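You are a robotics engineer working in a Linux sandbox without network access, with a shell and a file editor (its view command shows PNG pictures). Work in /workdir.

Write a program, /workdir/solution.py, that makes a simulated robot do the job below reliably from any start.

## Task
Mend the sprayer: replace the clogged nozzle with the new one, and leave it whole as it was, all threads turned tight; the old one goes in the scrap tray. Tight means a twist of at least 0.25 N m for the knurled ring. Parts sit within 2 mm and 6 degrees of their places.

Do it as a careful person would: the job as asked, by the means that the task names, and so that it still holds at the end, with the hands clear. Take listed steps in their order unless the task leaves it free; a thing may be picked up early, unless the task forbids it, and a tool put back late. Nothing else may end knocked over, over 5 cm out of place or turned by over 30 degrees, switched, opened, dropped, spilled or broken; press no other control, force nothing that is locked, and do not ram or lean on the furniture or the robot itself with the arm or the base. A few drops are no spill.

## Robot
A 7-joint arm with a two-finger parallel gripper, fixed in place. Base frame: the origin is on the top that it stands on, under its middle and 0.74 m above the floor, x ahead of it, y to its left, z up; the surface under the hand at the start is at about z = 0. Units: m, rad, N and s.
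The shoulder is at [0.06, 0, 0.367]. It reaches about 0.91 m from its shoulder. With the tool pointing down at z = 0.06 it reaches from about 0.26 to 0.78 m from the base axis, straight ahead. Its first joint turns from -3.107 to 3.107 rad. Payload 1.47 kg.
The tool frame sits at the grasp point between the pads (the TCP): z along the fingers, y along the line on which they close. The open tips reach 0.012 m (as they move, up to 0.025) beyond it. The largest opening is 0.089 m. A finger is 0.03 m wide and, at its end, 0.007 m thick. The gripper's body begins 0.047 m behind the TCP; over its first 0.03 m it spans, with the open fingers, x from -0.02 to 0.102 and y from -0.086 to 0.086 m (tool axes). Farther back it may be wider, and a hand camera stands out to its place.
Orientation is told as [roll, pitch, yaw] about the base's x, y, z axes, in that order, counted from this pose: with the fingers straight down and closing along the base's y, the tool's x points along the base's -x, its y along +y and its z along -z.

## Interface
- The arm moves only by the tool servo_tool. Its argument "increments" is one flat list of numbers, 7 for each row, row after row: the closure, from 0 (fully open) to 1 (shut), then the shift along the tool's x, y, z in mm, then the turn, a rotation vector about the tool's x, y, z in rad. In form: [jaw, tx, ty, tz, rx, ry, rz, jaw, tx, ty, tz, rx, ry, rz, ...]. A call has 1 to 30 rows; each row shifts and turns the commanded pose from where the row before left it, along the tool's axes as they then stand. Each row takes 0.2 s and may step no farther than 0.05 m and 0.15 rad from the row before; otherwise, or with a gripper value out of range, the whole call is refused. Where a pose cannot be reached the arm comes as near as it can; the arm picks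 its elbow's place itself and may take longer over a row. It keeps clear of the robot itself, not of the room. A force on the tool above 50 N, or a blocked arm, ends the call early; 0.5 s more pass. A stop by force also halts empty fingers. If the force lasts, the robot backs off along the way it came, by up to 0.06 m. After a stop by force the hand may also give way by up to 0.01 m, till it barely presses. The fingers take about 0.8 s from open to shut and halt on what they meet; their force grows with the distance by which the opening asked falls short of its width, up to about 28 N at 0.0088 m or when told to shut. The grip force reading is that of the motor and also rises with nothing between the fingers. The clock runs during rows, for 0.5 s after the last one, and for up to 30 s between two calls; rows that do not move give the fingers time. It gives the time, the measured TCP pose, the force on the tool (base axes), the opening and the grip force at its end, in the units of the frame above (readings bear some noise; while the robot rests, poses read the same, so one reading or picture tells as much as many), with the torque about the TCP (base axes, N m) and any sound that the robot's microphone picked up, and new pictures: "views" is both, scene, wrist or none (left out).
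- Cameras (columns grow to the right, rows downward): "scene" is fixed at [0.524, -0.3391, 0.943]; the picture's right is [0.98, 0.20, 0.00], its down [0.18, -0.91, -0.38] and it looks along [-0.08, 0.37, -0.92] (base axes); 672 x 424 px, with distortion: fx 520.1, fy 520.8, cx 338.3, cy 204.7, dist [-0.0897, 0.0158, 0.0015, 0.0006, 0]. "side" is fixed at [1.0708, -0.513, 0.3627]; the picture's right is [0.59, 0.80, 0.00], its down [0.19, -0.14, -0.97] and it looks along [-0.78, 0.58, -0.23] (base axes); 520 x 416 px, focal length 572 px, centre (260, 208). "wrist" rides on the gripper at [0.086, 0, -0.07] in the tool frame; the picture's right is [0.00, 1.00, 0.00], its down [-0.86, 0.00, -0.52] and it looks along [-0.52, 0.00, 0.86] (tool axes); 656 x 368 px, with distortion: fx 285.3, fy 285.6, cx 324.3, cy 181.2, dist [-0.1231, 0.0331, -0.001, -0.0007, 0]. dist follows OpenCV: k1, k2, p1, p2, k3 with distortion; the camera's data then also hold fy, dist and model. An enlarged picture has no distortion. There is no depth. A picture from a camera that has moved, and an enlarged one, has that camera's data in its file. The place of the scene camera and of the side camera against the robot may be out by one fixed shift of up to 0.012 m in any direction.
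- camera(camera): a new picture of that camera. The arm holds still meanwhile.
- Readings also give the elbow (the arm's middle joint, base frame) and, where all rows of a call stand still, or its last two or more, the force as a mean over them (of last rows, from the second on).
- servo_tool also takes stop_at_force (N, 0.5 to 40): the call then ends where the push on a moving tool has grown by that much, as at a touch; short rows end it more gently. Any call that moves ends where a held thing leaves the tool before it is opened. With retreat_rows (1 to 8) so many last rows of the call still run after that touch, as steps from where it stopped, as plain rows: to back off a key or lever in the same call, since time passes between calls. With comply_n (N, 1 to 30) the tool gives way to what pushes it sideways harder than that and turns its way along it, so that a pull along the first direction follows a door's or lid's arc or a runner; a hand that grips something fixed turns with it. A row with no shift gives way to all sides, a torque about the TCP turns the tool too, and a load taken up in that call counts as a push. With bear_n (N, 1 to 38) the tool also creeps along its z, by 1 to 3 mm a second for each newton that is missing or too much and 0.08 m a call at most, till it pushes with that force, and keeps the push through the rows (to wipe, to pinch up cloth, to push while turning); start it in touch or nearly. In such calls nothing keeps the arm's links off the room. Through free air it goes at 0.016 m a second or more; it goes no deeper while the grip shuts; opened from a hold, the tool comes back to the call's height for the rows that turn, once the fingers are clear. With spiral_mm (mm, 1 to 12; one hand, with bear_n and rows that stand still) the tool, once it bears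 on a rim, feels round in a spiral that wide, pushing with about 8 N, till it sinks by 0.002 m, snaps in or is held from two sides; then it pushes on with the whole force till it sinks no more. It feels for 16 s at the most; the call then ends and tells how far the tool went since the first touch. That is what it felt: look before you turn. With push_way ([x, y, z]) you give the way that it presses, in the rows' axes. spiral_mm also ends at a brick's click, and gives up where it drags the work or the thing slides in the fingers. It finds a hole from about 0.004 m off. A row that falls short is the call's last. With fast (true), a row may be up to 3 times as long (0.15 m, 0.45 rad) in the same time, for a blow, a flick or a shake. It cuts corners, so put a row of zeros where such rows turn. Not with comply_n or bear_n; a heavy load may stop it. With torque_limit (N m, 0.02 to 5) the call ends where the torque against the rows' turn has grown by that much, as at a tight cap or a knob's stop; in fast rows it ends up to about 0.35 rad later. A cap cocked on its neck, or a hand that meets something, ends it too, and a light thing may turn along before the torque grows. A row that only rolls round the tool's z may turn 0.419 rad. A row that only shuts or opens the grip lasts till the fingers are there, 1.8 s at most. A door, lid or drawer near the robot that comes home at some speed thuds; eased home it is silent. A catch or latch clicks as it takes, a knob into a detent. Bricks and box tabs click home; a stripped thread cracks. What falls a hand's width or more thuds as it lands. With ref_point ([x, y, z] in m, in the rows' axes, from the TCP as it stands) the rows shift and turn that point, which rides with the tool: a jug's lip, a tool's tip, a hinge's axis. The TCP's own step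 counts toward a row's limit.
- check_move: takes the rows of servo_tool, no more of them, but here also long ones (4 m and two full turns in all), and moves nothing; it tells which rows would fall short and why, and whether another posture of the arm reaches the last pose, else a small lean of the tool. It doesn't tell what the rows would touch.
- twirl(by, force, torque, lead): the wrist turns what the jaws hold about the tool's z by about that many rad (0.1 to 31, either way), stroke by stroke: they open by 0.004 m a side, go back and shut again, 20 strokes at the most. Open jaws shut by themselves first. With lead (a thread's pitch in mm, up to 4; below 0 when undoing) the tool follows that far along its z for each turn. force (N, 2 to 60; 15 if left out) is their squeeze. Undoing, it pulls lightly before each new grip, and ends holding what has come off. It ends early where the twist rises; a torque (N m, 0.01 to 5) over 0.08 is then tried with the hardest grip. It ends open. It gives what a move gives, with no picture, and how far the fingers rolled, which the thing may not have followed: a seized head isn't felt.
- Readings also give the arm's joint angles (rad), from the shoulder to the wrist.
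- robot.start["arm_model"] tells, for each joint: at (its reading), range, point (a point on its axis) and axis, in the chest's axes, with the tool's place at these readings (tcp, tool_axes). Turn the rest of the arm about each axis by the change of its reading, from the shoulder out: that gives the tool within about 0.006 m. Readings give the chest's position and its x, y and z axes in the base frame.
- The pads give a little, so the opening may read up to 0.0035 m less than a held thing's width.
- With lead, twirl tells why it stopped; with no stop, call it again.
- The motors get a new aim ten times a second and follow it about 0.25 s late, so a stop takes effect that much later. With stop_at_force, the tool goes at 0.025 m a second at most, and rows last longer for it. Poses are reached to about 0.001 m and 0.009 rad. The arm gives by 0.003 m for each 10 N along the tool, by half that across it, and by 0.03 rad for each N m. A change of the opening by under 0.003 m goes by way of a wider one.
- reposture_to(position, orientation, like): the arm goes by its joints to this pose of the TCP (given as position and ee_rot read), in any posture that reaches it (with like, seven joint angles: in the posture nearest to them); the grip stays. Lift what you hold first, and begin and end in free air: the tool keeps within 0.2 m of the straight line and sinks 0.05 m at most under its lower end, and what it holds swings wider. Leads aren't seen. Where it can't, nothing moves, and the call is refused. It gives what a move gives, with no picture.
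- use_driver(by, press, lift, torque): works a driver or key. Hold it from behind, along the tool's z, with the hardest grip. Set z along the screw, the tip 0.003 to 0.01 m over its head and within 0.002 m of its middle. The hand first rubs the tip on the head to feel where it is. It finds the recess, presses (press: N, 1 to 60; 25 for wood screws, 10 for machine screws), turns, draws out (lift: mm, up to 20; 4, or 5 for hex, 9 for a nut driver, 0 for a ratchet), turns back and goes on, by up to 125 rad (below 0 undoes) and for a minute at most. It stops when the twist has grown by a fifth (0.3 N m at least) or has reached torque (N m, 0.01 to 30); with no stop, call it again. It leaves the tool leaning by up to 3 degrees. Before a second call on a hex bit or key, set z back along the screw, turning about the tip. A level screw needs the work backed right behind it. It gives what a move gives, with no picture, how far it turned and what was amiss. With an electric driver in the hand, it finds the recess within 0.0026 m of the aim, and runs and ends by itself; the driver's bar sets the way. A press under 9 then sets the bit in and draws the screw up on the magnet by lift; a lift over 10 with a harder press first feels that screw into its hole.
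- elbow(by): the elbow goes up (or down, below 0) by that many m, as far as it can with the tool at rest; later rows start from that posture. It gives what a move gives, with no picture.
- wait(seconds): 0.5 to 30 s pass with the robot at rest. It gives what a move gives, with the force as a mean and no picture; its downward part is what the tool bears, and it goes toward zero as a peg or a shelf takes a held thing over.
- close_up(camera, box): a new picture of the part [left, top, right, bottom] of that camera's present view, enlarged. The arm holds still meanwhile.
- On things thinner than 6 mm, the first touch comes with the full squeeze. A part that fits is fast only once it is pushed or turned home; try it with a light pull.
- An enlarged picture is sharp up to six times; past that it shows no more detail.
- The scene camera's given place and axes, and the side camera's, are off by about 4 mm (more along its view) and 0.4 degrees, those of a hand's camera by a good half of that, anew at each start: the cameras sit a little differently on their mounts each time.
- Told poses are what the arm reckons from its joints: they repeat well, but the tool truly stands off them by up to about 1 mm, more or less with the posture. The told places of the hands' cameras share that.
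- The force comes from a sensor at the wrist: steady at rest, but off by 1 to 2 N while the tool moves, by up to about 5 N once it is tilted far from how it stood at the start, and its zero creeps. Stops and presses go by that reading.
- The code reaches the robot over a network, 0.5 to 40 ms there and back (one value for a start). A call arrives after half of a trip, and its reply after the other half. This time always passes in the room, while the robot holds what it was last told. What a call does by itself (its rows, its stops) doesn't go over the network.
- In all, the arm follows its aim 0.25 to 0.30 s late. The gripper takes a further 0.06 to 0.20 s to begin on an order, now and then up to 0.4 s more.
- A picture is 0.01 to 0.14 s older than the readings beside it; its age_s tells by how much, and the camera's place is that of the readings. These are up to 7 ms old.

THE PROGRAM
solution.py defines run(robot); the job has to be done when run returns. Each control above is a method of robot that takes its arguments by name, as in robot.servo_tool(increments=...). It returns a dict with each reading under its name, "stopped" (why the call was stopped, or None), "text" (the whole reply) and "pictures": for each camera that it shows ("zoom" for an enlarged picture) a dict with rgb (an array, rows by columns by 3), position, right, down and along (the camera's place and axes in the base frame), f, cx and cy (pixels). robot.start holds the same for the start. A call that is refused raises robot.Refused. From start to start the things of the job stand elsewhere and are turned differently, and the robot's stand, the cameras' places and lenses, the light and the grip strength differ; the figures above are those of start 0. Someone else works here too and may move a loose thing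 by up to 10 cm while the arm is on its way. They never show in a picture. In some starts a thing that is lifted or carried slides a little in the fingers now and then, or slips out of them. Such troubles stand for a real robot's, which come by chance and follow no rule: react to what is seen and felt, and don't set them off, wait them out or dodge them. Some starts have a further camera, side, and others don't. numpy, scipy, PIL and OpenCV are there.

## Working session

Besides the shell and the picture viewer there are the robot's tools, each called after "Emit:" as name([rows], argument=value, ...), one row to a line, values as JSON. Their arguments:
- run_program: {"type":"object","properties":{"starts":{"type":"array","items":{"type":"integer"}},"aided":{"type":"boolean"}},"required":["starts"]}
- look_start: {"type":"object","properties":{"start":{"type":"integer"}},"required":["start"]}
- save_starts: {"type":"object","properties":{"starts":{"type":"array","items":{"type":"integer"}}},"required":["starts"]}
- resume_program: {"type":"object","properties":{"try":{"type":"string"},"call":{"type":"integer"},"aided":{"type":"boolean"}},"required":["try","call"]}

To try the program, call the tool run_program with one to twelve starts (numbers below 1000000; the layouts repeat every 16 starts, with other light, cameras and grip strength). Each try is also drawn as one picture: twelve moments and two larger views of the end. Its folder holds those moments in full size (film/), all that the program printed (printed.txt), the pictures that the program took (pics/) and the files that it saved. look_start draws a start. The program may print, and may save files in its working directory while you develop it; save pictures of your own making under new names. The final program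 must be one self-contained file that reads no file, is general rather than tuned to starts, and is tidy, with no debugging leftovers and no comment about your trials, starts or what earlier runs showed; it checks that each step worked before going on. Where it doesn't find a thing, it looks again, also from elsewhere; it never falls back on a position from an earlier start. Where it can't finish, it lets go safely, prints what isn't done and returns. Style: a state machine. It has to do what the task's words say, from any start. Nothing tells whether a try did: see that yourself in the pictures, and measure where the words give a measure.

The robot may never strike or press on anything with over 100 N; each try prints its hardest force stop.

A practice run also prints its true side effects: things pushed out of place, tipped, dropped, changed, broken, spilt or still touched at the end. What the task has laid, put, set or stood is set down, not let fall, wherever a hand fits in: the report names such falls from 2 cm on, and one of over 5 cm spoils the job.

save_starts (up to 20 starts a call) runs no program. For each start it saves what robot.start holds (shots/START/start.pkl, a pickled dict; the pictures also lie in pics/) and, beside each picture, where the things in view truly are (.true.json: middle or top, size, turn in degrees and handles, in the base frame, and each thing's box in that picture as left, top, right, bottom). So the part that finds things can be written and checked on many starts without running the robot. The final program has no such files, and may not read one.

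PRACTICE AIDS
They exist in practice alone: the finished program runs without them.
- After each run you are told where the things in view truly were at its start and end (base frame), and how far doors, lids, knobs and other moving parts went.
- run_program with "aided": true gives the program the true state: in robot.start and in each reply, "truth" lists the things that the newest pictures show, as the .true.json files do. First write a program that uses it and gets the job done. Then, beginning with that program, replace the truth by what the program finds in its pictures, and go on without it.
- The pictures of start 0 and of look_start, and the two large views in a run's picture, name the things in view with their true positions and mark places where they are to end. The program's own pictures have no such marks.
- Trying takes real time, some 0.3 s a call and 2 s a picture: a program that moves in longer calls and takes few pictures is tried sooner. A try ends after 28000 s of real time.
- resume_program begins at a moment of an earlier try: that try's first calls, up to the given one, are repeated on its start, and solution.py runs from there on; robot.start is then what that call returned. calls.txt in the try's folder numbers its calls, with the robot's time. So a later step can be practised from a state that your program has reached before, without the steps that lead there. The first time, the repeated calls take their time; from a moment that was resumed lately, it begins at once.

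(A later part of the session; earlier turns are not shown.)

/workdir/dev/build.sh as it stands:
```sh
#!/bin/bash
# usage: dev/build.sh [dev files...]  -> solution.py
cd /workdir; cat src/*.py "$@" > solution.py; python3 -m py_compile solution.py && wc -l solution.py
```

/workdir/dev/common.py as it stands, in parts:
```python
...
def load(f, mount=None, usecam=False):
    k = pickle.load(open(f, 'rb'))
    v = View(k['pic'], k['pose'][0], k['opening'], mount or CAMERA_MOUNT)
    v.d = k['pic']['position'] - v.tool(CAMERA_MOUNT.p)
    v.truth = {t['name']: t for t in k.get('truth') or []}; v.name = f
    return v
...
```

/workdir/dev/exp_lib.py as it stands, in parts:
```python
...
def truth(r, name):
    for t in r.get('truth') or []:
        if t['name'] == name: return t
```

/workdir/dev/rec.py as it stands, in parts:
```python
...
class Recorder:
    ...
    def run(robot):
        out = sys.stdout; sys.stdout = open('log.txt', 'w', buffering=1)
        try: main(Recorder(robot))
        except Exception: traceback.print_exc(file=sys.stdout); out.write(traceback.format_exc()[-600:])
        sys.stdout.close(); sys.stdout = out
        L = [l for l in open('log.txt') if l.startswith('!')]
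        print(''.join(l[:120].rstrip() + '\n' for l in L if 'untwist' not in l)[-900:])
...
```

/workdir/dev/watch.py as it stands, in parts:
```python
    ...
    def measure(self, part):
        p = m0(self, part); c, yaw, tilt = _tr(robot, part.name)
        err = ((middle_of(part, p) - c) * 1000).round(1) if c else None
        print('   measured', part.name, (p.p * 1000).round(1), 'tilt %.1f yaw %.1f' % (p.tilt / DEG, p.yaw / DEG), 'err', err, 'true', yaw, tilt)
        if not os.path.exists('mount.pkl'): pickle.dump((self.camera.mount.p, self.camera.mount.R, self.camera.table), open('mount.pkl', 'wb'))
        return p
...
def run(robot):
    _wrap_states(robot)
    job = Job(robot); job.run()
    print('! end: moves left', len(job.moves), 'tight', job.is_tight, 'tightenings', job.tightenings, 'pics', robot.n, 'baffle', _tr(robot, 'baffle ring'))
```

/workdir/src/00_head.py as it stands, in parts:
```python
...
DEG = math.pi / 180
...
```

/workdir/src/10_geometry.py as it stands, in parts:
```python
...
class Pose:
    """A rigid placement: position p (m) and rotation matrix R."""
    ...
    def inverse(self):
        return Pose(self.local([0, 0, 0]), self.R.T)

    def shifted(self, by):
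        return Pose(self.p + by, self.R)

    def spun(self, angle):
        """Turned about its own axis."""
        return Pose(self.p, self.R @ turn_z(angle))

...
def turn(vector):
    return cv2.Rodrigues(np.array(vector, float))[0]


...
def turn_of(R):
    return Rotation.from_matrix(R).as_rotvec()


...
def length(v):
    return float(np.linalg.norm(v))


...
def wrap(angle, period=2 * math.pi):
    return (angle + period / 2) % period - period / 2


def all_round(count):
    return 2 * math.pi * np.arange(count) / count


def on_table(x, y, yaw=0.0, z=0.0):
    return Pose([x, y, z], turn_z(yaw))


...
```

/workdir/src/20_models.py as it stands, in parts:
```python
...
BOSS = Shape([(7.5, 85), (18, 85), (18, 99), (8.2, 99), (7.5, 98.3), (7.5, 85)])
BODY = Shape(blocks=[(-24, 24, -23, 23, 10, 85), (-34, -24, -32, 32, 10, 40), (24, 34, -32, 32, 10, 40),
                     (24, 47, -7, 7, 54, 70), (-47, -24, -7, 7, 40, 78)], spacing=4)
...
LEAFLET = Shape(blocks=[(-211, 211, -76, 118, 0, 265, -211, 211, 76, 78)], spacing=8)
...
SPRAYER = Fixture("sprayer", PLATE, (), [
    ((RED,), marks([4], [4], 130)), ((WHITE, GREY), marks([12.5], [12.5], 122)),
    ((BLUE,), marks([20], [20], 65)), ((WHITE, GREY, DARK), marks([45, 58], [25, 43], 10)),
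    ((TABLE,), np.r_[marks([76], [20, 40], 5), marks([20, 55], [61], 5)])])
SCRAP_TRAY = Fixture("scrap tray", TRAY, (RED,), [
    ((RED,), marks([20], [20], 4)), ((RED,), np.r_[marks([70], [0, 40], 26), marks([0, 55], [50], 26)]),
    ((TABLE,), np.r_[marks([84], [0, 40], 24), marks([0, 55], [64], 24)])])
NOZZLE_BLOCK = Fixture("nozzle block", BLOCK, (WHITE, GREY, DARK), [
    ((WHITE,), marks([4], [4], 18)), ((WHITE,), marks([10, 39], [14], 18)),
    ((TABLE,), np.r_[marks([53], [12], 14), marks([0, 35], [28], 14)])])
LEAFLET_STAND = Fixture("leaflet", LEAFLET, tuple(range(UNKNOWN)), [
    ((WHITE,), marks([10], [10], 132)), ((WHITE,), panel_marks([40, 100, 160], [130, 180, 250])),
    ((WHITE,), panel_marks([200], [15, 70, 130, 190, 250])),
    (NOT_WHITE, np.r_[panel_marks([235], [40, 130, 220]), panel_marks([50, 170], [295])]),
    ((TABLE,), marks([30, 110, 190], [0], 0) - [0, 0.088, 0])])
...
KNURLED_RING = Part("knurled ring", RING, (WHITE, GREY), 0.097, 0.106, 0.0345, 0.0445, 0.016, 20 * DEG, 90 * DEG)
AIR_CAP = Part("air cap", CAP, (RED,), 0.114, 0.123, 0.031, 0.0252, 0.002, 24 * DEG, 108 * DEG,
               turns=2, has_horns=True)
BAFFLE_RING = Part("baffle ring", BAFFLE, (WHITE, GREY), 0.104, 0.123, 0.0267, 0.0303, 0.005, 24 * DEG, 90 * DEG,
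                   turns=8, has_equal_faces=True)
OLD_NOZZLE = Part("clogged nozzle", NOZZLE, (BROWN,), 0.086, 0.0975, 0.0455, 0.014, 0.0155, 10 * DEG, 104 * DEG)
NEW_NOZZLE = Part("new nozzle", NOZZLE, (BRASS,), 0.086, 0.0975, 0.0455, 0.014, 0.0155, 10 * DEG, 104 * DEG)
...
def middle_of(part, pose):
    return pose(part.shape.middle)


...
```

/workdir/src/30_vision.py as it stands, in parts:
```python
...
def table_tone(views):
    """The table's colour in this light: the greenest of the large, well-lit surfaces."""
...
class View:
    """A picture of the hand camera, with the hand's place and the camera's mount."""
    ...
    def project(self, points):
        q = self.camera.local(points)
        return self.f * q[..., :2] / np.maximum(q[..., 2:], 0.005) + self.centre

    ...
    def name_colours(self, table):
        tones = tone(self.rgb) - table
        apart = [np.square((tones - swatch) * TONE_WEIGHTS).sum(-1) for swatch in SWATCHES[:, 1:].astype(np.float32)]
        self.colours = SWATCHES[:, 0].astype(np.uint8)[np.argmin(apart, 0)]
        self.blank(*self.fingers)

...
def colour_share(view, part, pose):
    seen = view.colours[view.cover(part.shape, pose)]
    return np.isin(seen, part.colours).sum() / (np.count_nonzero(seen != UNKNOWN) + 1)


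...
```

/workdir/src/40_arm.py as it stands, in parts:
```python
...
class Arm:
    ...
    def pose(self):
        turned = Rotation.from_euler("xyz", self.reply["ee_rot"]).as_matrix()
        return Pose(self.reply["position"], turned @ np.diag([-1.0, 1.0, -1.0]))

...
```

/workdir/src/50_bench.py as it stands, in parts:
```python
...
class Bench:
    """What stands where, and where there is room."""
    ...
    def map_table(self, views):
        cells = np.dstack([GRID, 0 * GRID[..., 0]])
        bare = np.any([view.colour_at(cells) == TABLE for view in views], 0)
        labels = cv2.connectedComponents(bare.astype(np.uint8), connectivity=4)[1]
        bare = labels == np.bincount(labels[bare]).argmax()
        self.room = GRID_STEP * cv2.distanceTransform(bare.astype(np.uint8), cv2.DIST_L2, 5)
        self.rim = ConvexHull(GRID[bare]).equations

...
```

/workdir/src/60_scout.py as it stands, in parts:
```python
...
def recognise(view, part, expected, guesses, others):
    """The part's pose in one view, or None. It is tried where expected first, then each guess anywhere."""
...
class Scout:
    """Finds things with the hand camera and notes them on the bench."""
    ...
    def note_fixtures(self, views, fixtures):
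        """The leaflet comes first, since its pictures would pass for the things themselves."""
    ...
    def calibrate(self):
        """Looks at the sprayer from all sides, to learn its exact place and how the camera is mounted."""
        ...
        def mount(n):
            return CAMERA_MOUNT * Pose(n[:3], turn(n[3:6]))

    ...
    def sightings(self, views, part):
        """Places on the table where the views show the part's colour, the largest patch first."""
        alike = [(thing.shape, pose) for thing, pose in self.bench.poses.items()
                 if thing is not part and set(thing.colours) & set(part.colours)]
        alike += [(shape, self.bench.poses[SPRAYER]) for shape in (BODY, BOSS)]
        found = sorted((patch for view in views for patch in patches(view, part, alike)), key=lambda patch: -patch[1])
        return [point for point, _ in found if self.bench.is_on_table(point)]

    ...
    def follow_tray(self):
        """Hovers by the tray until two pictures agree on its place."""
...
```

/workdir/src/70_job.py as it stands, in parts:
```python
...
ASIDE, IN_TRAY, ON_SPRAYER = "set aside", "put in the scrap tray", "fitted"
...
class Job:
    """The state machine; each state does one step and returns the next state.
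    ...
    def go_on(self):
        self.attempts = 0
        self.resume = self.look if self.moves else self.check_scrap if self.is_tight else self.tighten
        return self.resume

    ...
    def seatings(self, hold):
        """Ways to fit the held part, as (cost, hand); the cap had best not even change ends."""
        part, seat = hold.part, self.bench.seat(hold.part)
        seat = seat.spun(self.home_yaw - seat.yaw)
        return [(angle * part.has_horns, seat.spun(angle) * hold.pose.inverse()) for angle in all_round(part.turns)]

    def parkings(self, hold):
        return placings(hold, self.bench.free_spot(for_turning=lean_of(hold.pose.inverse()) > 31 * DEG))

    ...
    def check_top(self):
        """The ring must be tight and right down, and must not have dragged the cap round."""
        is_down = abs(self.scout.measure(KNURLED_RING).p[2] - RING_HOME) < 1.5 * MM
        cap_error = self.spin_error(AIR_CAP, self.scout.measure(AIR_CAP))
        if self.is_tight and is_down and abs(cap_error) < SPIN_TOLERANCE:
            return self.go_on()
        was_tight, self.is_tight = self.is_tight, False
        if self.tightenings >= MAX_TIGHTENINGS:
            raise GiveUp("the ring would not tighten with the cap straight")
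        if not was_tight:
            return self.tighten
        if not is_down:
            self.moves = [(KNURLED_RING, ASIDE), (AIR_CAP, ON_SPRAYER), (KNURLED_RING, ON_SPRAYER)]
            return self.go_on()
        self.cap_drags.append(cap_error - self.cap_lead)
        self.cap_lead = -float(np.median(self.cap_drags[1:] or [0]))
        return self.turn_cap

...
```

Emit:
run_program(starts=[62,64,65,66,67,68,69,72], aided=true)

```text
start 62: the program ran to its end; ended at 669 s after 363 calls; force stops 0; side effects: none; picture: runs/033_start62/film.png
truly, at the start (base frame, m): new nozzle middle [0.52, 0.063, 0.021], turned 175.0 degrees; air cap middle [0.375, 0.075, 0.127], turned 0.0 degrees; knurled ring middle [0.375, 0.075, 0.106], turned 0.0 degrees; scrap tray top [0.655, 0.035, 0.004], turned 0.0 degrees
truly, at the end (base frame, m): new nozzle middle [0.375, 0.075, 0.107], turned 175.0 degrees; air cap middle [0.375, 0.075, 0.127], turned 1.0 degrees; knurled ring middle [0.375, 0.075, 0.106], turned -48.0 degrees; clogged nozzle middle [0.655, 0.032, 0.025], turned 20.0 degrees; scrap tray top [0.655, 0.035, 0.004], turned 0.0 degrees; scrap tray middle [0.655, 0.035, 0.014], turned 0.0 degrees; nozzle block middle [0.52, 0.13, 0.009], turned 0.0 degrees
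! #74 lift knurled ring: Trouble('the part slipped out of the fingers')
! end: moves left 0 tight True tightenings 1 pics 73 baffle ([0.375, 0.075, 0.109], -45.0, 0)

start 64: the program ran to its end; ended at 698 s after 391 calls; force stops 0; side effects: none; picture: runs/033_start64/film.png
truly, at the start (base frame, m): new nozzle middle [0.487, -0.02, 0.021], turned -143.0 degrees; air cap middle [0.325, 0.025, 0.127], turned 0.0 degrees; knurled ring middle [0.325, 0.025, 0.106], turned 0.0 degrees; scrap tray top [0.605, -0.015, 0.004], turned 0.0 degrees; scrap tray middle [0.605, -0.015, 0.014], turned 0.0 degrees; nozzle block middle [0.47, 0.08, 0.009], turned 0.0 degrees
truly, at the end (base frame, m): new nozzle middle [0.325, 0.025, 0.107], turned -128.0 degrees; air cap middle [0.325, 0.025, 0.127], turned 0.0 degrees; knurled ring middle [0.325, 0.025, 0.106], turned 36.0 degrees; clogged nozzle middle [0.605, -0.016, 0.025], turned 150.0 degrees; scrap tray top [0.605, -0.015, 0.004], turned 0.0 degrees; scrap tray middle [0.605, -0.015, 0.014], turned 0.0 degrees; nozzle block middle [0.47, 0.08, 0.009], turned 0.0 degrees; leaflet middle [0.365, 0.284, 0.133], turned -6.0 degrees
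! #255 not seen between fingers
! #255 grip air cap: Trouble('the air cap has moved')
! #282 carry air cap: Trouble('the air cap has slid in the fingers')
! end: moves left 0 tight True tightenings 1 pics 80 baffle ([0.326, 0.024, 0.109], 0.0, 0)

start 65: the program ran to its end; ended at 692 s after 393 calls; force stops 0; side effects: none; picture: runs/033_start65/film.png
truly, at the start (base frame, m): new nozzle middle [0.464, 0.233, 0.01], turned 175.0 degrees; air cap middle [0.325, 0.075, 0.127], turned 0.0 degrees; knurled ring middle [0.325, 0.075, 0.106], turned 0.0 degrees; scrap tray top [0.605, 0.035, 0.004], turned 0.0 degrees; scrap tray middle [0.605, 0.035, 0.014], turned 0.0 degrees; nozzle block middle [0.492, 0.171, 0.009], turned 15.0 degrees
truly, at the end (base frame, m): new nozzle middle [0.325, 0.075, 0.107], turned 73.0 degrees; air cap middle [0.325, 0.074, 0.127], turned 0.0 degrees; knurled ring middle [0.325, 0.075, 0.106], turned 39.0 degrees; clogged nozzle middle [0.605, 0.035, 0.025], turned 92.0 degrees; scrap tray top [0.605, 0.035, 0.004], turned 0.0 degrees; scrap tray middle [0.605, 0.035, 0.014], turned 0.0 degrees; nozzle block middle [0.492, 0.171, 0.009], turned 15.0 degrees
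! end: moves left 0 tight True tightenings 1 pics 78 baffle ([0.325, 0.075, 0.109], 0.0, 0)

start 66: the program ran to its end; ended at 602 s after 340 calls; force stops 0; side effects: none; picture: runs/033_start66/film.png
truly, at the start (base frame, m): new nozzle middle [0.554, 0.141, 0.021], turned 135.0 degrees; air cap middle [0.425, 0.025, 0.127], turned 0.0 degrees; knurled ring middle [0.425, 0.025, 0.106], turned 0.0 degrees; scrap tray top [0.705, -0.015, 0.004], turned 0.0 degrees; nozzle block middle [0.57, 0.08, 0.009], turned 0.0 degrees; leaflet middle [0.499, 0.281, 0.133], turned -2.0 degrees; scrap tray middle [0.705, -0.015, 0.014], turned 0.0 degrees
truly, at the end (base frame, m): new nozzle middle [0.425, 0.024, 0.107], turned 120.0 degrees; air cap middle [0.425, 0.024, 0.127], turned 0.0 degrees; knurled ring middle [0.425, 0.025, 0.106], turned 36.0 degrees; clogged nozzle middle [0.704, -0.015, 0.025], turned 150.0 degrees; scrap tray top [0.705, -0.015, 0.004], turned 0.0 degrees; scrap tray middle [0.705, -0.015, 0.014], turned 0.0 degrees; nozzle block middle [0.57, 0.08, 0.009], turned 0.0 degrees; leaflet middle [0.499, 0.281, 0.133], turned -2.0 degrees
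! end: moves left 0 tight True tightenings 1 pics 70 baffle ([0.425, 0.024, 0.109], 0.0, 0)

start 67: the program ran to its end; ended at 747 s after 424 calls; force stops 0; side effects: none; picture: runs/033_start67/film.png
truly, at the start (base frame, m): new nozzle middle [0.527, 0.25, 0.021], turned 156.0 degrees; air cap middle [0.375, 0.125, 0.127], turned 0.0 degrees; knurled ring middle [0.375, 0.125, 0.106], turned 0.0 degrees; scrap tray top [0.655, 0.085, 0.004], turned 0.0 degrees
truly, at the end (base frame, m): new nozzle middle [0.375, 0.125, 0.107], turned 59.0 degrees; air cap middle [0.375, 0.125, 0.127], turned -1.0 degrees; knurled ring middle [0.375, 0.125, 0.106], turned 9.0 degrees; clogged nozzle middle [0.655, 0.084, 0.025], turned 120.0 degrees; scrap tray top [0.655, 0.085, 0.004], turned 0.0 degrees; scrap tray middle [0.655, 0.085, 0.014], turned 0.0 degrees; nozzle block middle [0.52, 0.179, 0.009], turned 1.0 degrees
! #110 carry air cap: Trouble('the air cap has slid in the fingers')
! #205 carry new nozzle: Trouble('the part slipped out of the fingers')
! end: moves left 0 tight True tightenings 1 pics 84 baffle ([0.375, 0.125, 0.109], -1.0, 0)

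start 68: the program ran to its end; ended at 616 s after 356 calls; force stops 0; side effects: none; picture: runs/033_start68/film.png
truly, at the start (base frame, m): new nozzle middle [0.59, 0.048, 0.021], turned -21.0 degrees; air cap middle [0.475, 0.075, 0.127], turned 0.0 degrees; knurled ring middle [0.475, 0.075, 0.106], turned 0.0 degrees; scrap tray top [0.755, 0.035, 0.004], turned 0.0 degrees
truly, at the end (base frame, m): new nozzle middle [0.475, 0.075, 0.107], turned -20.0 degrees; air cap middle [0.476, 0.075, 0.127], turned 0.0 degrees; knurled ring middle [0.475, 0.075, 0.106], turned 17.0 degrees; clogged nozzle middle [0.755, 0.036, 0.025], turned 8.0 degrees; scrap tray top [0.755, 0.035, 0.004], turned 0.0 degrees; scrap tray middle [0.755, 0.035, 0.014], turned 0.0 degrees; nozzle block middle [0.62, 0.13, 0.009], turned 0.0 degrees
! #108 carry air cap: Trouble('the air cap has slid in the fingers')
! end: moves left 0 tight True tightenings 1 pics 75 baffle ([0.476, 0.075, 0.109], 0.0, 0)

start 69: the program ran to its end; ended at 700 s after 388 calls; force stops 0; side effects: none; picture: runs/033_start69/film.png
truly, at the start (base frame, m): new nozzle middle [0.265, 0.001, 0.021], turned -55.0 degrees; air cap middle [0.325, 0.125, 0.127], turned 0.0 degrees; knurled ring middle [0.325, 0.125, 0.106], turned 0.0 degrees; scrap tray top [0.605, 0.085, 0.004], turned 0.0 degrees; leaflet middle [0.394, 0.406, 0.133], turned -10.0 degrees
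truly, at the end (base frame, m): new nozzle middle [0.325, 0.125, 0.107], turned -25.0 degrees; air cap middle [0.325, 0.125, 0.127], turned 0.0 degrees; knurled ring middle [0.325, 0.125, 0.106], turned 24.0 degrees; clogged nozzle middle [0.606, 0.082, 0.025], turned 120.0 degrees; scrap tray top [0.605, 0.085, 0.004], turned 0.0 degrees; scrap tray middle [0.605, 0.085, 0.014], turned 0.0 degrees; nozzle block middle [0.47, 0.18, 0.009], turned 0.0 degrees; leaflet middle [0.394, 0.406, 0.133], turned -10.0 degrees
! #285 not seen between fingers
! #285 grip air cap: Trouble('the air cap has moved')
! end: moves left 0 tight True tightenings 1 pics 79 baffle ([0.325, 0.126, 0.109], 0.0, 0)

start 72: the program ran to its end; ended at 620 s after 349 calls; force stops 0; side effects: none; picture: runs/033_start72/film.png
truly, at the start (base frame, m): new nozzle middle [0.336, -0.228, 0.021], turned -14.0 degrees; air cap middle [0.283, -0.177, 0.127], turned -45.0 degrees; knurled ring middle [0.283, -0.177, 0.106], turned -45.0 degrees; scrap tray top [0.453, -0.403, 0.004], turned -45.0 degrees; leaflet middle [0.558, -0.093, 0.133], turned -59.0 degrees; nozzle block middle [0.424, -0.24, 0.009], turned -45.0 degrees
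truly, at the end (base frame, m): new nozzle middle [0.283, -0.177, 0.107], turned -14.0 degrees; air cap middle [0.283, -0.177, 0.127], turned -45.0 degrees; knurled ring middle [0.283, -0.177, 0.106], turned -11.0 degrees; clogged nozzle middle [0.451, -0.405, 0.025], turned 75.0 degrees; scrap tray top [0.453, -0.403, 0.004], turned -45.0 degrees; scrap tray middle [0.453, -0.403, 0.014], turned -45.0 degrees; nozzle block middle [0.424, -0.24, 0.009], turned -45.0 degrees; leaflet middle [0.558, -0.093, 0.133], turned -59.0 degrees
! end: moves left 0 tight True tightenings 1 pics 70 baffle ([0.283, -0.177, 0.109], -46.0, 0)
```

```bash
cd /workdir; python3 - <<'E'
f='src/70_job.py'; s=open(f).read()
a=s[s.index('        """Ways to fit the held part'):s.index('    def parkings')]
b='''        """Ways to fit the held part, as (cost, hand); one that is not round had best face just as it did."""
        part, seat = hold.part, self.bench.seat(hold.part)
        seat = seat.spun(self.home_yaw - seat.yaw)
        return [(0 if part.shape.is_round else abs(angle), seat.spun(angle) * hold.pose.inverse())
                for angle in wrap(all_round(part.turns))]

'''
open(f,'w').write(s.replace(a,b))
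E
cat > dev/e18.py <<'E'

# dev only: the front part of the job, with margins
_cal0 = Job.calibrate
def _cal(self):
    _cal0(self); r = self.arm.robot
    p = self.scout.measure(NEW_NOZZLE); t = self.scout.follow_tray()
    def off(name, pose): 
        c = r.truth.get(name, {}).get('centre'); return '%.1f' % (1000 * length((pose - c)[:2])) if c and pose is not None else '?'
    b = self.bench.poses
    print('! surveys', len(self.views) // 5, 'pics', r.n, 'off: nozzle', off('new nozzle', middle_of(NEW_NOZZLE, p)), 'sprayer', off('knurled ring', b[SPRAYER].p), 'tray', off('scrap tray', t.p),
          'block', off('nozzle block', b[NOZZLE_BLOCK].p if NOZZLE_BLOCK in b else None), 'leaflet', off('leaflet', b[LEAFLET_STAND](LEAFLET.middle)))
Job.calibrate = _cal
E
sed -i "s/    print('! end: moves left'/    if len(job.moves) < 8: print('! end: moves left'/" dev/watch.py
dev/build.sh dev/rec.py dev/e18.py dev/watch.py
```

```text
1739 solution.py
```

Emit:
run_program(starts=[200,201,202,203,204,205,206,207,208,209,210,211], aided=true)

```text
start 200: the program ran to its end; ended at 72 s after 43 calls; force stops 0; side effects: none; picture: runs/034_start200/film.png
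truly, at the start (base frame, m): new nozzle middle [0.336, -0.228, 0.021], turned -14.0 degrees; air cap middle [0.283, -0.177, 0.127], turned -45.0 degrees; knurled ring middle [0.283, -0.177, 0.106], turned -45.0 degrees; clogged nozzle middle [0.283, -0.177, 0.107], turned -45.0 degrees; scrap tray top [0.453, -0.403, 0.004], turned -45.0 degrees; nozzle block middle [0.424, -0.24, 0.009], turned -45.0 degrees; scrap tray middle [0.453, -0.403, 0.014], turned -45.0 degrees; leaflet middle [0.558, -0.093, 0.133], turned -59.0 degrees
truly, at the end (base frame, m): new nozzle middle [0.336, -0.228, 0.021], turned -14.0 degrees; air cap middle [0.283, -0.177, 0.127], turned -45.0 degrees; knurled ring middle [0.283, -0.177, 0.106], turned -45.0 degrees; scrap tray top [0.453, -0.403, 0.004], turned -45.0 degrees; scrap tray middle [0.453, -0.403, 0.014], turned -45.0 degrees; nozzle block middle [0.424, -0.24, 0.009], turned -45.0 degrees; leaflet middle [0.558, -0.093, 0.133], turned -59.0 degrees
! surveys 1 pics 16 off: nozzle 0.4 sprayer 0.4 tray 0.3 block 1.9 leaflet 3.1

start 201: the program ran to its end; ended at 70 s after 43 calls; force stops 0; side effects: none; picture: runs/034_start201/film.png
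truly, at the start (base frame, m): new nozzle middle [0.457, -0.011, 0.021], turned -164.0 degrees; air cap middle [0.375, 0.025, 0.127], turned 0.0 degrees; knurled ring middle [0.375, 0.025, 0.106], turned 0.0 degrees; clogged nozzle middle [0.375, 0.025, 0.107], turned 0.0 degrees; scrap tray top [0.655, -0.015, 0.004], turned 0.0 degrees; leaflet middle [0.392, 0.312, 0.133], turned 1.0 degrees; nozzle block middle [0.52, 0.08, 0.009], turned 0.0 degrees; scrap tray middle [0.655, -0.015, 0.014], turned 0.0 degrees
truly, at the end (base frame, m): new nozzle middle [0.457, -0.011, 0.021], turned -164.0 degrees; air cap middle [0.375, 0.025, 0.127], turned 0.0 degrees; knurled ring middle [0.375, 0.025, 0.106], turned 0.0 degrees; scrap tray top [0.655, -0.015, 0.004], turned 0.0 degrees; scrap tray middle [0.655, -0.015, 0.014], turned 0.0 degrees; nozzle block middle [0.52, 0.08, 0.009], turned 0.0 degrees; leaflet middle [0.392, 0.312, 0.133], turned 1.0 degrees
! surveys 1 pics 16 off: nozzle 0.6 sprayer 0.5 tray 3.0 block 3.0 leaflet 9.4

start 202: the program ran to its end; ended at 71 s after 43 calls; force stops 0; side effects: none; picture: runs/034_start202/film.png
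truly, at the start (base frame, m): new nozzle middle [0.445, -0.082, 0.021], turned 11.0 degrees; air cap middle [0.325, 0.025, 0.127], turned 0.0 degrees; knurled ring middle [0.325, 0.025, 0.106], turned 0.0 degrees; scrap tray top [0.605, -0.015, 0.004], turned 0.0 degrees; nozzle block middle [0.47, 0.08, 0.009], turned 0.0 degrees; leaflet middle [0.284, 0.27, 0.133], turned -8.0 degrees; scrap tray middle [0.605, -0.015, 0.014], turned 0.0 degrees
truly, at the end (base frame, m): new nozzle middle [0.445, -0.082, 0.021], turned 11.0 degrees; air cap middle [0.325, 0.025, 0.127], turned 0.0 degrees; knurled ring middle [0.325, 0.025, 0.106], turned 0.0 degrees; scrap tray top [0.605, -0.015, 0.004], turned 0.0 degrees; scrap tray middle [0.605, -0.015, 0.014], turned 0.0 degrees; nozzle block middle [0.47, 0.08, 0.009], turned 0.0 degrees; leaflet middle [0.284, 0.27, 0.133], turned -8.0 degrees
! surveys 1 pics 16 off: nozzle 1.0 sprayer 0.4 tray 0.6 block 0.2 leaflet 7.2

start 203: the program ran to its end; ended at 73 s after 46 calls; force stops 0; side effects: none; picture: runs/034_start203/film.png
truly, at the start (base frame, m): new nozzle middle [0.224, -0.095, 0.021], turned 90.0 degrees; air cap middle [0.325, -0.025, 0.127], turned 0.0 degrees; knurled ring middle [0.325, -0.025, 0.106], turned 0.0 degrees; scrap tray top [0.605, -0.065, 0.004], turned 0.0 degrees
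truly, at the end (base frame, m): new nozzle middle [0.218, -0.042, 0.021], turned 88.0 degrees; air cap middle [0.325, -0.025, 0.127], turned 0.0 degrees; knurled ring middle [0.325, -0.025, 0.106], turned 0.0 degrees; scrap tray top [0.605, -0.065, 0.004], turned 0.0 degrees; scrap tray middle [0.605, -0.065, 0.014], turned 0.0 degrees; nozzle block middle [0.47, 0.03, 0.009], turned 0.0 degrees; leaflet middle [0.367, 0.203, 0.133], turned -3.0 degrees
! surveys 1 pics 17 off: nozzle 0.7 sprayer 0.4 tray 1.6 block 0.4 leaflet 1.9

start 204: the program ran to its end; ended at 61 s after 37 calls; force stops 0; side effects: none; picture: runs/034_start204/film.png
truly, at the start (base frame, m): new nozzle middle [0.541, 0.004, 0.021], turned 146.0 degrees; air cap middle [0.475, 0.125, 0.127], turned 0.0 degrees; knurled ring middle [0.475, 0.125, 0.106], turned 0.0 degrees; scrap tray top [0.755, 0.085, 0.004], turned 0.0 degrees; leaflet middle [0.42, 0.361, 0.133], turned 2.0 degrees; nozzle block middle [0.62, 0.18, 0.009], turned 0.0 degrees
truly, at the end (base frame, m): new nozzle middle [0.541, 0.004, 0.021], turned 146.0 degrees; air cap middle [0.475, 0.125, 0.127], turned 0.0 degrees; knurled ring middle [0.475, 0.125, 0.106], turned 0.0 degrees; scrap tray top [0.755, 0.085, 0.004], turned 0.0 degrees; scrap tray middle [0.755, 0.085, 0.014], turned 0.0 degrees; nozzle block middle [0.62, 0.18, 0.009], turned 0.0 degrees; leaflet middle [0.42, 0.361, 0.133], turned 2.0 degrees
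! surveys 1 pics 16 off: nozzle 0.2 sprayer 0.0 tray 2.1 block 0.4 leaflet 1.7

start 205: the program ran to its end; ended at 71 s after 43 calls; force stops 0; side effects: none; picture: runs/034_start205/film.png
truly, at the start (base frame, m): new nozzle middle [0.353, 0.094, 0.021], turned -109.0 degrees; air cap middle [0.375, -0.025, 0.127], turned 0.0 degrees; knurled ring middle [0.375, -0.025, 0.106], turned 0.0 degrees; scrap tray top [0.655, -0.065, 0.004], turned 0.0 degrees; nozzle block middle [0.52, 0.03, 0.009], turned 0.0 degrees
truly, at the end (base frame, m): new nozzle middle [0.353, 0.094, 0.021], turned -109.0 degrees; air cap middle [0.375, -0.025, 0.127], turned 0.0 degrees; knurled ring middle [0.375, -0.025, 0.106], turned 0.0 degrees; scrap tray top [0.655, -0.065, 0.004], turned 0.0 degrees; scrap tray middle [0.655, -0.065, 0.014], turned 0.0 degrees; nozzle block middle [0.52, 0.03, 0.009], turned 0.0 degrees; leaflet middle [0.427, 0.253, 0.133], turned -6.0 degrees
! surveys 1 pics 16 off: nozzle 0.3 sprayer 0.2 tray 2.0 block 2.2 leaflet 7.0

start 206: the program ran to its end; ended at 60 s after 37 calls; force stops 0; side effects: none; picture: runs/034_start206/film.png
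truly, at the start (base frame, m): new nozzle middle [0.52, 0.063, 0.021], turned 175.0 degrees; air cap middle [0.375, 0.075, 0.127], turned 0.0 degrees; knurled ring middle [0.375, 0.075, 0.106], turned 0.0 degrees; scrap tray top [0.655, 0.035, 0.004], turned 0.0 degrees; leaflet middle [0.378, 0.365, 0.133], turned 10.0 degrees; nozzle block middle [0.52, 0.13, 0.009], turned 0.0 degrees
truly, at the end (base frame, m): new nozzle middle [0.52, 0.063, 0.021], turned 175.0 degrees; air cap middle [0.375, 0.075, 0.127], turned 0.0 degrees; knurled ring middle [0.375, 0.075, 0.106], turned 0.0 degrees; scrap tray top [0.655, 0.035, 0.004], turned 0.0 degrees; scrap tray middle [0.655, 0.035, 0.014], turned 0.0 degrees; nozzle block middle [0.52, 0.13, 0.009], turned 0.0 degrees; leaflet middle [0.378, 0.365, 0.133], turned 10.0 degrees
! surveys 1 pics 16 off: nozzle 0.4 sprayer 0.3 tray 0.4 block 2.6 leaflet 5.3

start 207: the program ran to its end; ended at 69 s after 43 calls; force stops 0; side effects: none; picture: runs/034_start207/film.png
truly, at the start (base frame, m): new nozzle middle [0.436, -0.033, 0.021], turned 18.0 degrees; air cap middle [0.275, 0.075, 0.127], turned 0.0 degrees; knurled ring middle [0.275, 0.075, 0.106], turned 0.0 degrees; scrap tray top [0.555, 0.035, 0.004], turned 0.0 degrees; scrap tray middle [0.555, 0.035, 0.014], turned 0.0 degrees
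truly, at the end (base frame, m): new nozzle middle [0.436, -0.033, 0.021], turned 18.0 degrees; air cap middle [0.275, 0.075, 0.127], turned 0.0 degrees; knurled ring middle [0.275, 0.075, 0.106], turned 0.0 degrees; scrap tray top [0.555, 0.035, 0.004], turned 0.0 degrees; scrap tray middle [0.555, 0.035, 0.014], turned 0.0 degrees; nozzle block middle [0.42, 0.13, 0.009], turned 0.0 degrees; leaflet middle [0.371, 0.333, 0.133], turned -13.0 degrees
! surveys 1 pics 16 off: nozzle 0.8 sprayer 0.2 tray 2.0 block 2.0 leaflet 6.7

start 208: the program ran to its end; ended at 62 s after 40 calls; force stops 0; side effects: none; picture: runs/034_start208/film.png
truly, at the start (base frame, m): new nozzle middle [0.487, -0.02, 0.021], turned -143.0 degrees; air cap middle [0.325, 0.025, 0.127], turned 0.0 degrees; knurled ring middle [0.325, 0.025, 0.106], turned 0.0 degrees; scrap tray top [0.605, -0.015, 0.004], turned 0.0 degrees; leaflet middle [0.365, 0.284, 0.133], turned -6.0 degrees
truly, at the end (base frame, m): new nozzle middle [0.487, -0.02, 0.021], turned -143.0 degrees; air cap middle [0.325, 0.025, 0.127], turned 0.0 degrees; knurled ring middle [0.325, 0.025, 0.106], turned 0.0 degrees; scrap tray top [0.605, -0.015, 0.004], turned 0.0 degrees; scrap tray middle [0.605, -0.015, 0.014], turned 0.0 degrees; nozzle block middle [0.47, 0.08, 0.009], turned 0.0 degrees; leaflet middle [0.365, 0.284, 0.133], turned -6.0 degrees
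! surveys 1 pics 16 off: nozzle 0.5 sprayer 0.2 tray 3.0 block 2.0 leaflet 5.2

start 209: the program ran to its end; ended at 65 s after 40 calls; force stops 0; side effects: none; picture: runs/034_start209/film.png
truly, at the start (base frame, m): new nozzle middle [0.464, 0.233, 0.01], turned 175.0 degrees; air cap middle [0.325, 0.075, 0.127], turned 0.0 degrees; knurled ring middle [0.325, 0.075, 0.106], turned 0.0 degrees; scrap tray top [0.605, 0.035, 0.004], turned 0.0 degrees; leaflet middle [0.337, 0.383, 0.133], turned -12.0 degrees
truly, at the end (base frame, m): new nozzle middle [0.464, 0.233, 0.01], turned 175.0 degrees; air cap middle [0.325, 0.075, 0.127], turned 0.0 degrees; knurled ring middle [0.325, 0.075, 0.106], turned 0.0 degrees; scrap tray top [0.605, 0.035, 0.004], turned 0.0 degrees; scrap tray middle [0.605, 0.035, 0.014], turned 0.0 degrees; nozzle block middle [0.492, 0.171, 0.009], turned 15.0 degrees; leaflet middle [0.337, 0.383, 0.133], turned -12.0 degrees
! surveys 1 pics 16 off: nozzle 0.9 sprayer 0.8 tray 0.8 block 1.7 leaflet 1.7

start 210: the program ran to its end; ended at 58 s after 37 calls; force stops 0; side effects: none; picture: runs/034_start210/film.png
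truly, at the start (base frame, m): new nozzle middle [0.554, 0.142, 0.021], turned 135.0 degrees; air cap middle [0.425, 0.025, 0.127], turned 0.0 degrees; knurled ring middle [0.425, 0.025, 0.106], turned 0.0 degrees; scrap tray top [0.705, -0.015, 0.004], turned 0.0 degrees; leaflet middle [0.499, 0.282, 0.133], turned -2.0 degrees
truly, at the end (base frame, m): new nozzle middle [0.554, 0.142, 0.021], turned 135.0 degrees; air cap middle [0.425, 0.025, 0.127], turned 0.0 degrees; knurled ring middle [0.425, 0.025, 0.106], turned 0.0 degrees; scrap tray top [0.705, -0.015, 0.004], turned 0.0 degrees; scrap tray middle [0.705, -0.015, 0.014], turned 0.0 degrees; nozzle block middle [0.57, 0.08, 0.009], turned 0.0 degrees; leaflet middle [0.499, 0.282, 0.133], turned -2.0 degrees
! surveys 1 pics 16 off: nozzle 1.3 sprayer 1.1 tray 2.6 block 3.3 leaflet 1.1

start 211: the program ran to its end; ended at 67 s after 40 calls; force stops 0; side effects: none; picture: runs/034_start211/film.png
truly, at the start (base frame, m): new nozzle middle [0.527, 0.25, 0.021], turned 156.0 degrees; air cap middle [0.375, 0.125, 0.127], turned 0.0 degrees; knurled ring middle [0.375, 0.125, 0.106], turned 0.0 degrees; clogged nozzle middle [0.375, 0.125, 0.107], turned 0.0 degrees; scrap tray top [0.655, 0.085, 0.004], turned 0.0 degrees; nozzle block middle [0.52, 0.18, 0.009], turned 0.0 degrees; scrap tray middle [0.655, 0.085, 0.014], turned 0.0 degrees; leaflet middle [0.362, 0.4, 0.133], turned 2.0 degrees
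truly, at the end (base frame, m): new nozzle middle [0.527, 0.25, 0.021], turned 156.0 degrees; air cap middle [0.375, 0.125, 0.127], turned 0.0 degrees; knurled ring middle [0.375, 0.125, 0.106], turned 0.0 degrees; scrap tray top [0.655, 0.085, 0.004], turned 0.0 degrees; scrap tray middle [0.655, 0.085, 0.014], turned 0.0 degrees; nozzle block middle [0.52, 0.18, 0.009], turned 0.0 degrees; leaflet middle [0.362, 0.4, 0.133], turned 2.0 degrees
! surveys 1 pics 16 off: nozzle 1.3 sprayer 0.7 tray 1.1 block 1.2 leaflet 6.6
```

```bash
cd /workdir; cat > /tmp/t6.py <<'E'
exec(open('/workdir/dev/common.py').read())
T=[];M=[]
for f in glob.glob('runs/*/mount.pkl'):
    p,R,t=pickle.load(open(f,'rb')); T.append(t); m=CAMERA_MOUNT.inverse()*Pose(p,R); M.append(np.r_[m.p*1000,turn_of(m.R)/DEG])
T=np.array(T);M=np.array(M); print(len(T)); print(T.mean(0),T.std(0),T.min(0),T.max(0)); print(M.mean(0),M.std(0),M.min(0),M.max(0))
E
python3 /tmp/t6.py
cat > dev/t_stress.py <<'E'
__name__='x'
exec(open('/workdir/dev/common.py').read())
import multiprocessing as mp
class C: pass
def spoil(f, fx, rng):
    k=pickle.load(open(f,'rb')); pic=dict(k['pic']); im=pic['rgb'][...,:3].astype(np.float32)
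    im=cv2.GaussianBlur(im,(0,0),fx['blur'])*fx['gain']+rng.normal(0,fx['noise'],im.shape)
    pic['rgb']=im.clip(0,255).astype(np.uint8)
    v=View(pic,k['pose'][0],k['opening'],CAMERA_MOUNT); v.truth={t['name']:t for t in k.get('truth') or []}; v.tag=k['tag']
    return v
def job(run):
    rng=np.random.default_rng(abs(hash(run))%1000+SEED)
    fx=dict(blur=rng.uniform(.1,.9),gain=np.exp(rng.normal(0,.04,3)+rng.uniform(-.3,.25)),noise=rng.uniform(0,4))
    off=Pose(rng.normal(0,.002,3),turn(rng.normal(0,.2*DEG,3)))
    def get(n):
        v=spoil(run+'/v%03d.pkl'%n,fx,rng); v.camera=v.tool*CAMERA_MOUNT; return v
    global CAMERA_MOUNT
    M0=CAMERA_MOUNT
    views=[get(k) for k in range(5)]; cv=[get(k) for k in range(5,13)]
    rest=[get(k) for k in range(13,min(75,len(glob.glob(run+'/v*.pkl'))))]
    CAMERA_MOUNT=M0*off
    out=run[-12:]+' g%s b%.1f n%.1f '%(fx['gain'],fx['blur'],fx['noise'])
    try:
        cam=C(); cam.mount=CAMERA_MOUNT; cam.table=table_tone(views)
        b=Bench(); m=C(); m.arm=None; m.bench=b; m.travel=lambda h: None
        sc=Scout(cam,m); sc.note_fixtures(views,(SPRAYER,SCRAP_TRAY,NOZZLE_BLOCK)); b.map_table(views)
        tr={}; [tr.update(v.truth) for v in views]
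        s=sc.sightings(views,NEW_NOZZLE); bad=[]
        if not s or length((s[0]-tr['new nozzle']['centre'])[:2])>.02: bad.append('nozzle sighting')
        it=iter(cv); [v.name_colours(cam.table) for v in cv]; cam.look_at=lambda *a: next(it)
        sc.calibrate(); e=length((b.poses[SPRAYER].p-tr['knurled ring']['centre'])[:2])
        if e>.0015: bad.append('sprayer %.1f'%(e*1000))
        if NOZZLE_BLOCK not in b.poses: bad.append('no block')
        low={}
        for v in rest:
            part=[p for p in (KNURLED_RING,AIR_CAP,BAFFLE_RING,OLD_NOZZLE,NEW_NOZZLE) if v.tag.endswith(p.name)]
            if not part or v.f<400 or part[0].name not in v.truth: continue
            part=part[0]; t=v.truth[part.name]
            if t['tilt']>2: continue
            v.camera=v.tool*cam.mount; v.name_colours(cam.table)
            pose=on_table(*t['centre'][:2],t['yaw']*DEG,t['centre'][2]-part.shape.middle[2])
            if not (abs(v.project(t['centre'])-v.size/2)<v.size/3).all(): continue
            others=[(BODY,b.poses[SPRAYER]),(BOSS,b.poses[SPRAYER])]+[(p.shape,on_table(*v.truth[p.name]['centre'][:2],0,v.truth[p.name]['centre'][2]-p.shape.middle[2])) for p in (KNURLED_RING,AIR_CAP,BAFFLE_RING,OLD_NOZZLE,NEW_NOZZLE) if p is not part and p.name in v.truth]
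            q=recognise(v,part,pose.shifted(rng.normal(0,.0007,3)),[],others)
            if q is None or length(middle_of(part,q)-t['centre'])>.003 or q.tilt>4*DEG:
                bad.append('%s:%s col %.2f'%(v.tag, q and '%.1fmm %.0fdeg'%(1000*length(middle_of(part,q)-t['centre']),q.tilt/DEG), colour_share(v,part,pose)))
        out+=' | '.join(bad)
        if not bad: out=None
    except Trouble as e: out+='TROUBLE '+str(e)
    CAMERA_MOUNT=M0
    return out
SEED=int(sys.argv[1])
with mp.Pool(2) as pool:
    R=pool.map(job,sys.argv[2:],1); print(len(R),'runs'); print('\n'.join(r[:330] for r in R if r))
E
cp dev/t_stress.py /tmp/ts.py; sed -i "s/^__name__='x'$//" /tmp/ts.py; time PYTHONHASHSEED=0 python3 /tmp/ts.py 0 runs/018_* runs/019_* runs/030_* runs/033_* runs/034_*
```

```text
72
[-0.13 -0.13  4.77] [0.03 0.03 0.1 ] [-0.23 -0.21  4.52] [-0.07 -0.05  5.03]
[-0.1  -0.45 -1.2  -0.16  0.02  0.01] [1.2  1.3  2.57 0.17 0.13 0.08] [-2.91 -4.05 -7.22 -0.55 -0.26 -0.18] [2.66 2.49 4.29 0.25 0.3  0.2 ]
36 runs
/019_start20 g[1.03 1.02 1.09] b0.7 n1.1 look air cap:1.0mm 5deg col 0.91
/033_start68 g[0.86 0.9  0.82] b0.3 n2.3 look knurled ring:1.4mm 6deg col 0.48
real	6m56.808s
user	13m43.231s
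sys	0m2.507s
```

```bash
cd /workdir; dev/build.sh; python3 -m pyflakes solution.py 2>&1 | head -5; python3 - <<'E'
import ast,re,collections
s=open('/workdir/solution.py').read(); t=ast.parse(s)
words=collections.Counter(re.findall(r'[A-Za-z_]\w*',s))
for n in ast.walk(t):
    names=[]
    if isinstance(n,(ast.FunctionDef,ast.ClassDef)): names=[n.name]+([a.arg for a in n.args.args] if isinstance(n,ast.FunctionDef) else [])
    if isinstance(n,ast.Name) and isinstance(n.ctx,ast.Store): names=[n.id]
    if isinstance(n,ast.Attribute) and isinstance(n.ctx,ast.Store): names=[n.attr]
    if isinstance(n,ast.alias): names=[n.asname or n.name]
    for x in names:
        if words[x]<2: print('unused',x)
print(max(len(l) for l in s.splitlines()))
print(re.findall(r'(?i)\b(?:truth|trial|debug|open\(|pickle|start \d|runs?/)\w*',s))
E
sed -n '/^class Job/,/def survey/p' solution.py
```

```text
1644 solution.py
python3.13: No module named pyflakes
unused __call__
unused __mul__
120
[]
class Job:
    """The state machine; each state does one step and returns the next state.

    survey > calibrate > for each move: (look > grip > [unscrew] > lift > carry > fit or put_down > look)
    > tighten > check_top > [turn_cap > tighten > check_top] > check_scrap > finish.
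    Trouble leads to recover, and too much of it to abandon.
    """

    def __init__(self, robot):
        self.mishaps = (Trouble, robot.Refused)
        self.arm, self.bench = Arm(robot), Bench()
        self.camera, self.mover = Camera(robot, self.arm), Mover(self.arm, self.bench)
        self.scout = Scout(self.camera, self.mover)
        self.moves = list(MOVES)
        self.views = []
        self.resume = self.survey
        self.target = self.home_yaw = None
        self.cap_lead, self.cap_drags = 0.0, []
        self.is_tight = False
        self.attempts = self.tightenings = 0

    @property
    def part(self):
        return self.moves[0][0]

    @property
    def goal(self):
        return self.moves[0][1]

    def run(self):
        state = self.survey
        while state:
            try:
                state = state()
            except self.mishaps as trouble:
                print(f"Trouble: {trouble}.")
                state = self.recover
            except Exception as reason:
                print(f"Giving up: {reason}.")
                state = None if state == self.abandon else self.abandon

    def count_attempt(self):
        self.attempts += 1
        if self.attempts > MAX_ATTEMPTS:
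            raise GiveUp("this step keeps failing")

    def survey(self):
```

```bash
cd /workdir; python3 - <<'E'
f='src/70_job.py'; s=open(f).read()
a='''        if not was_tight:
            return self.tighten
'''
b='''            self.moves = [(KNURLED_RING, ASIDE), (AIR_CAP, ON_SPRAYER), (KNURLED_RING, ON_SPRAYER)]
            return self.go_on()
'''
assert s.count(a)==1 and s.count(b)==1
s=s.replace(a,'').replace(b,b+a)
a='''            except Exception as reason:
'''
s=s.replace(a,'''            except Exception as reason:  # GiveUp, or anything unforeseen
''')
open(f,'w').write(s)
E
sed -n '/def check_top/,/def turn_cap/p' src/70_job.py; dev/build.sh; rm -rf keep/src_035; cp -r src keep/src_035; md5sum solution.py
```

```text
    def check_top(self):
        """The ring must be tight and right down, and must not have dragged the cap round."""
        is_down = abs(self.scout.measure(KNURLED_RING).p[2] - RING_HOME) < 1.5 * MM
        cap_error = self.spin_error(AIR_CAP, self.scout.measure(AIR_CAP))
        if self.is_tight and is_down and abs(cap_error) < SPIN_TOLERANCE:
            return self.go_on()
        was_tight, self.is_tight = self.is_tight, False
        if self.tightenings >= MAX_TIGHTENINGS:
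            raise GiveUp("the ring would not tighten with the cap straight")
        if not is_down:
            self.moves = [(KNURLED_RING, ASIDE), (AIR_CAP, ON_SPRAYER), (KNURLED_RING, ON_SPRAYER)]
            return self.go_on()
        if not was_tight:
            return self.tighten
        self.cap_drags.append(cap_error - self.cap_lead)
        self.cap_lead = -float(np.median(self.cap_drags[1:] or [0]))
        return self.turn_cap

    def turn_cap(self):
1644 solution.py
cbd1e6ec27c860892e351bda0d31c99e  solution.py
```

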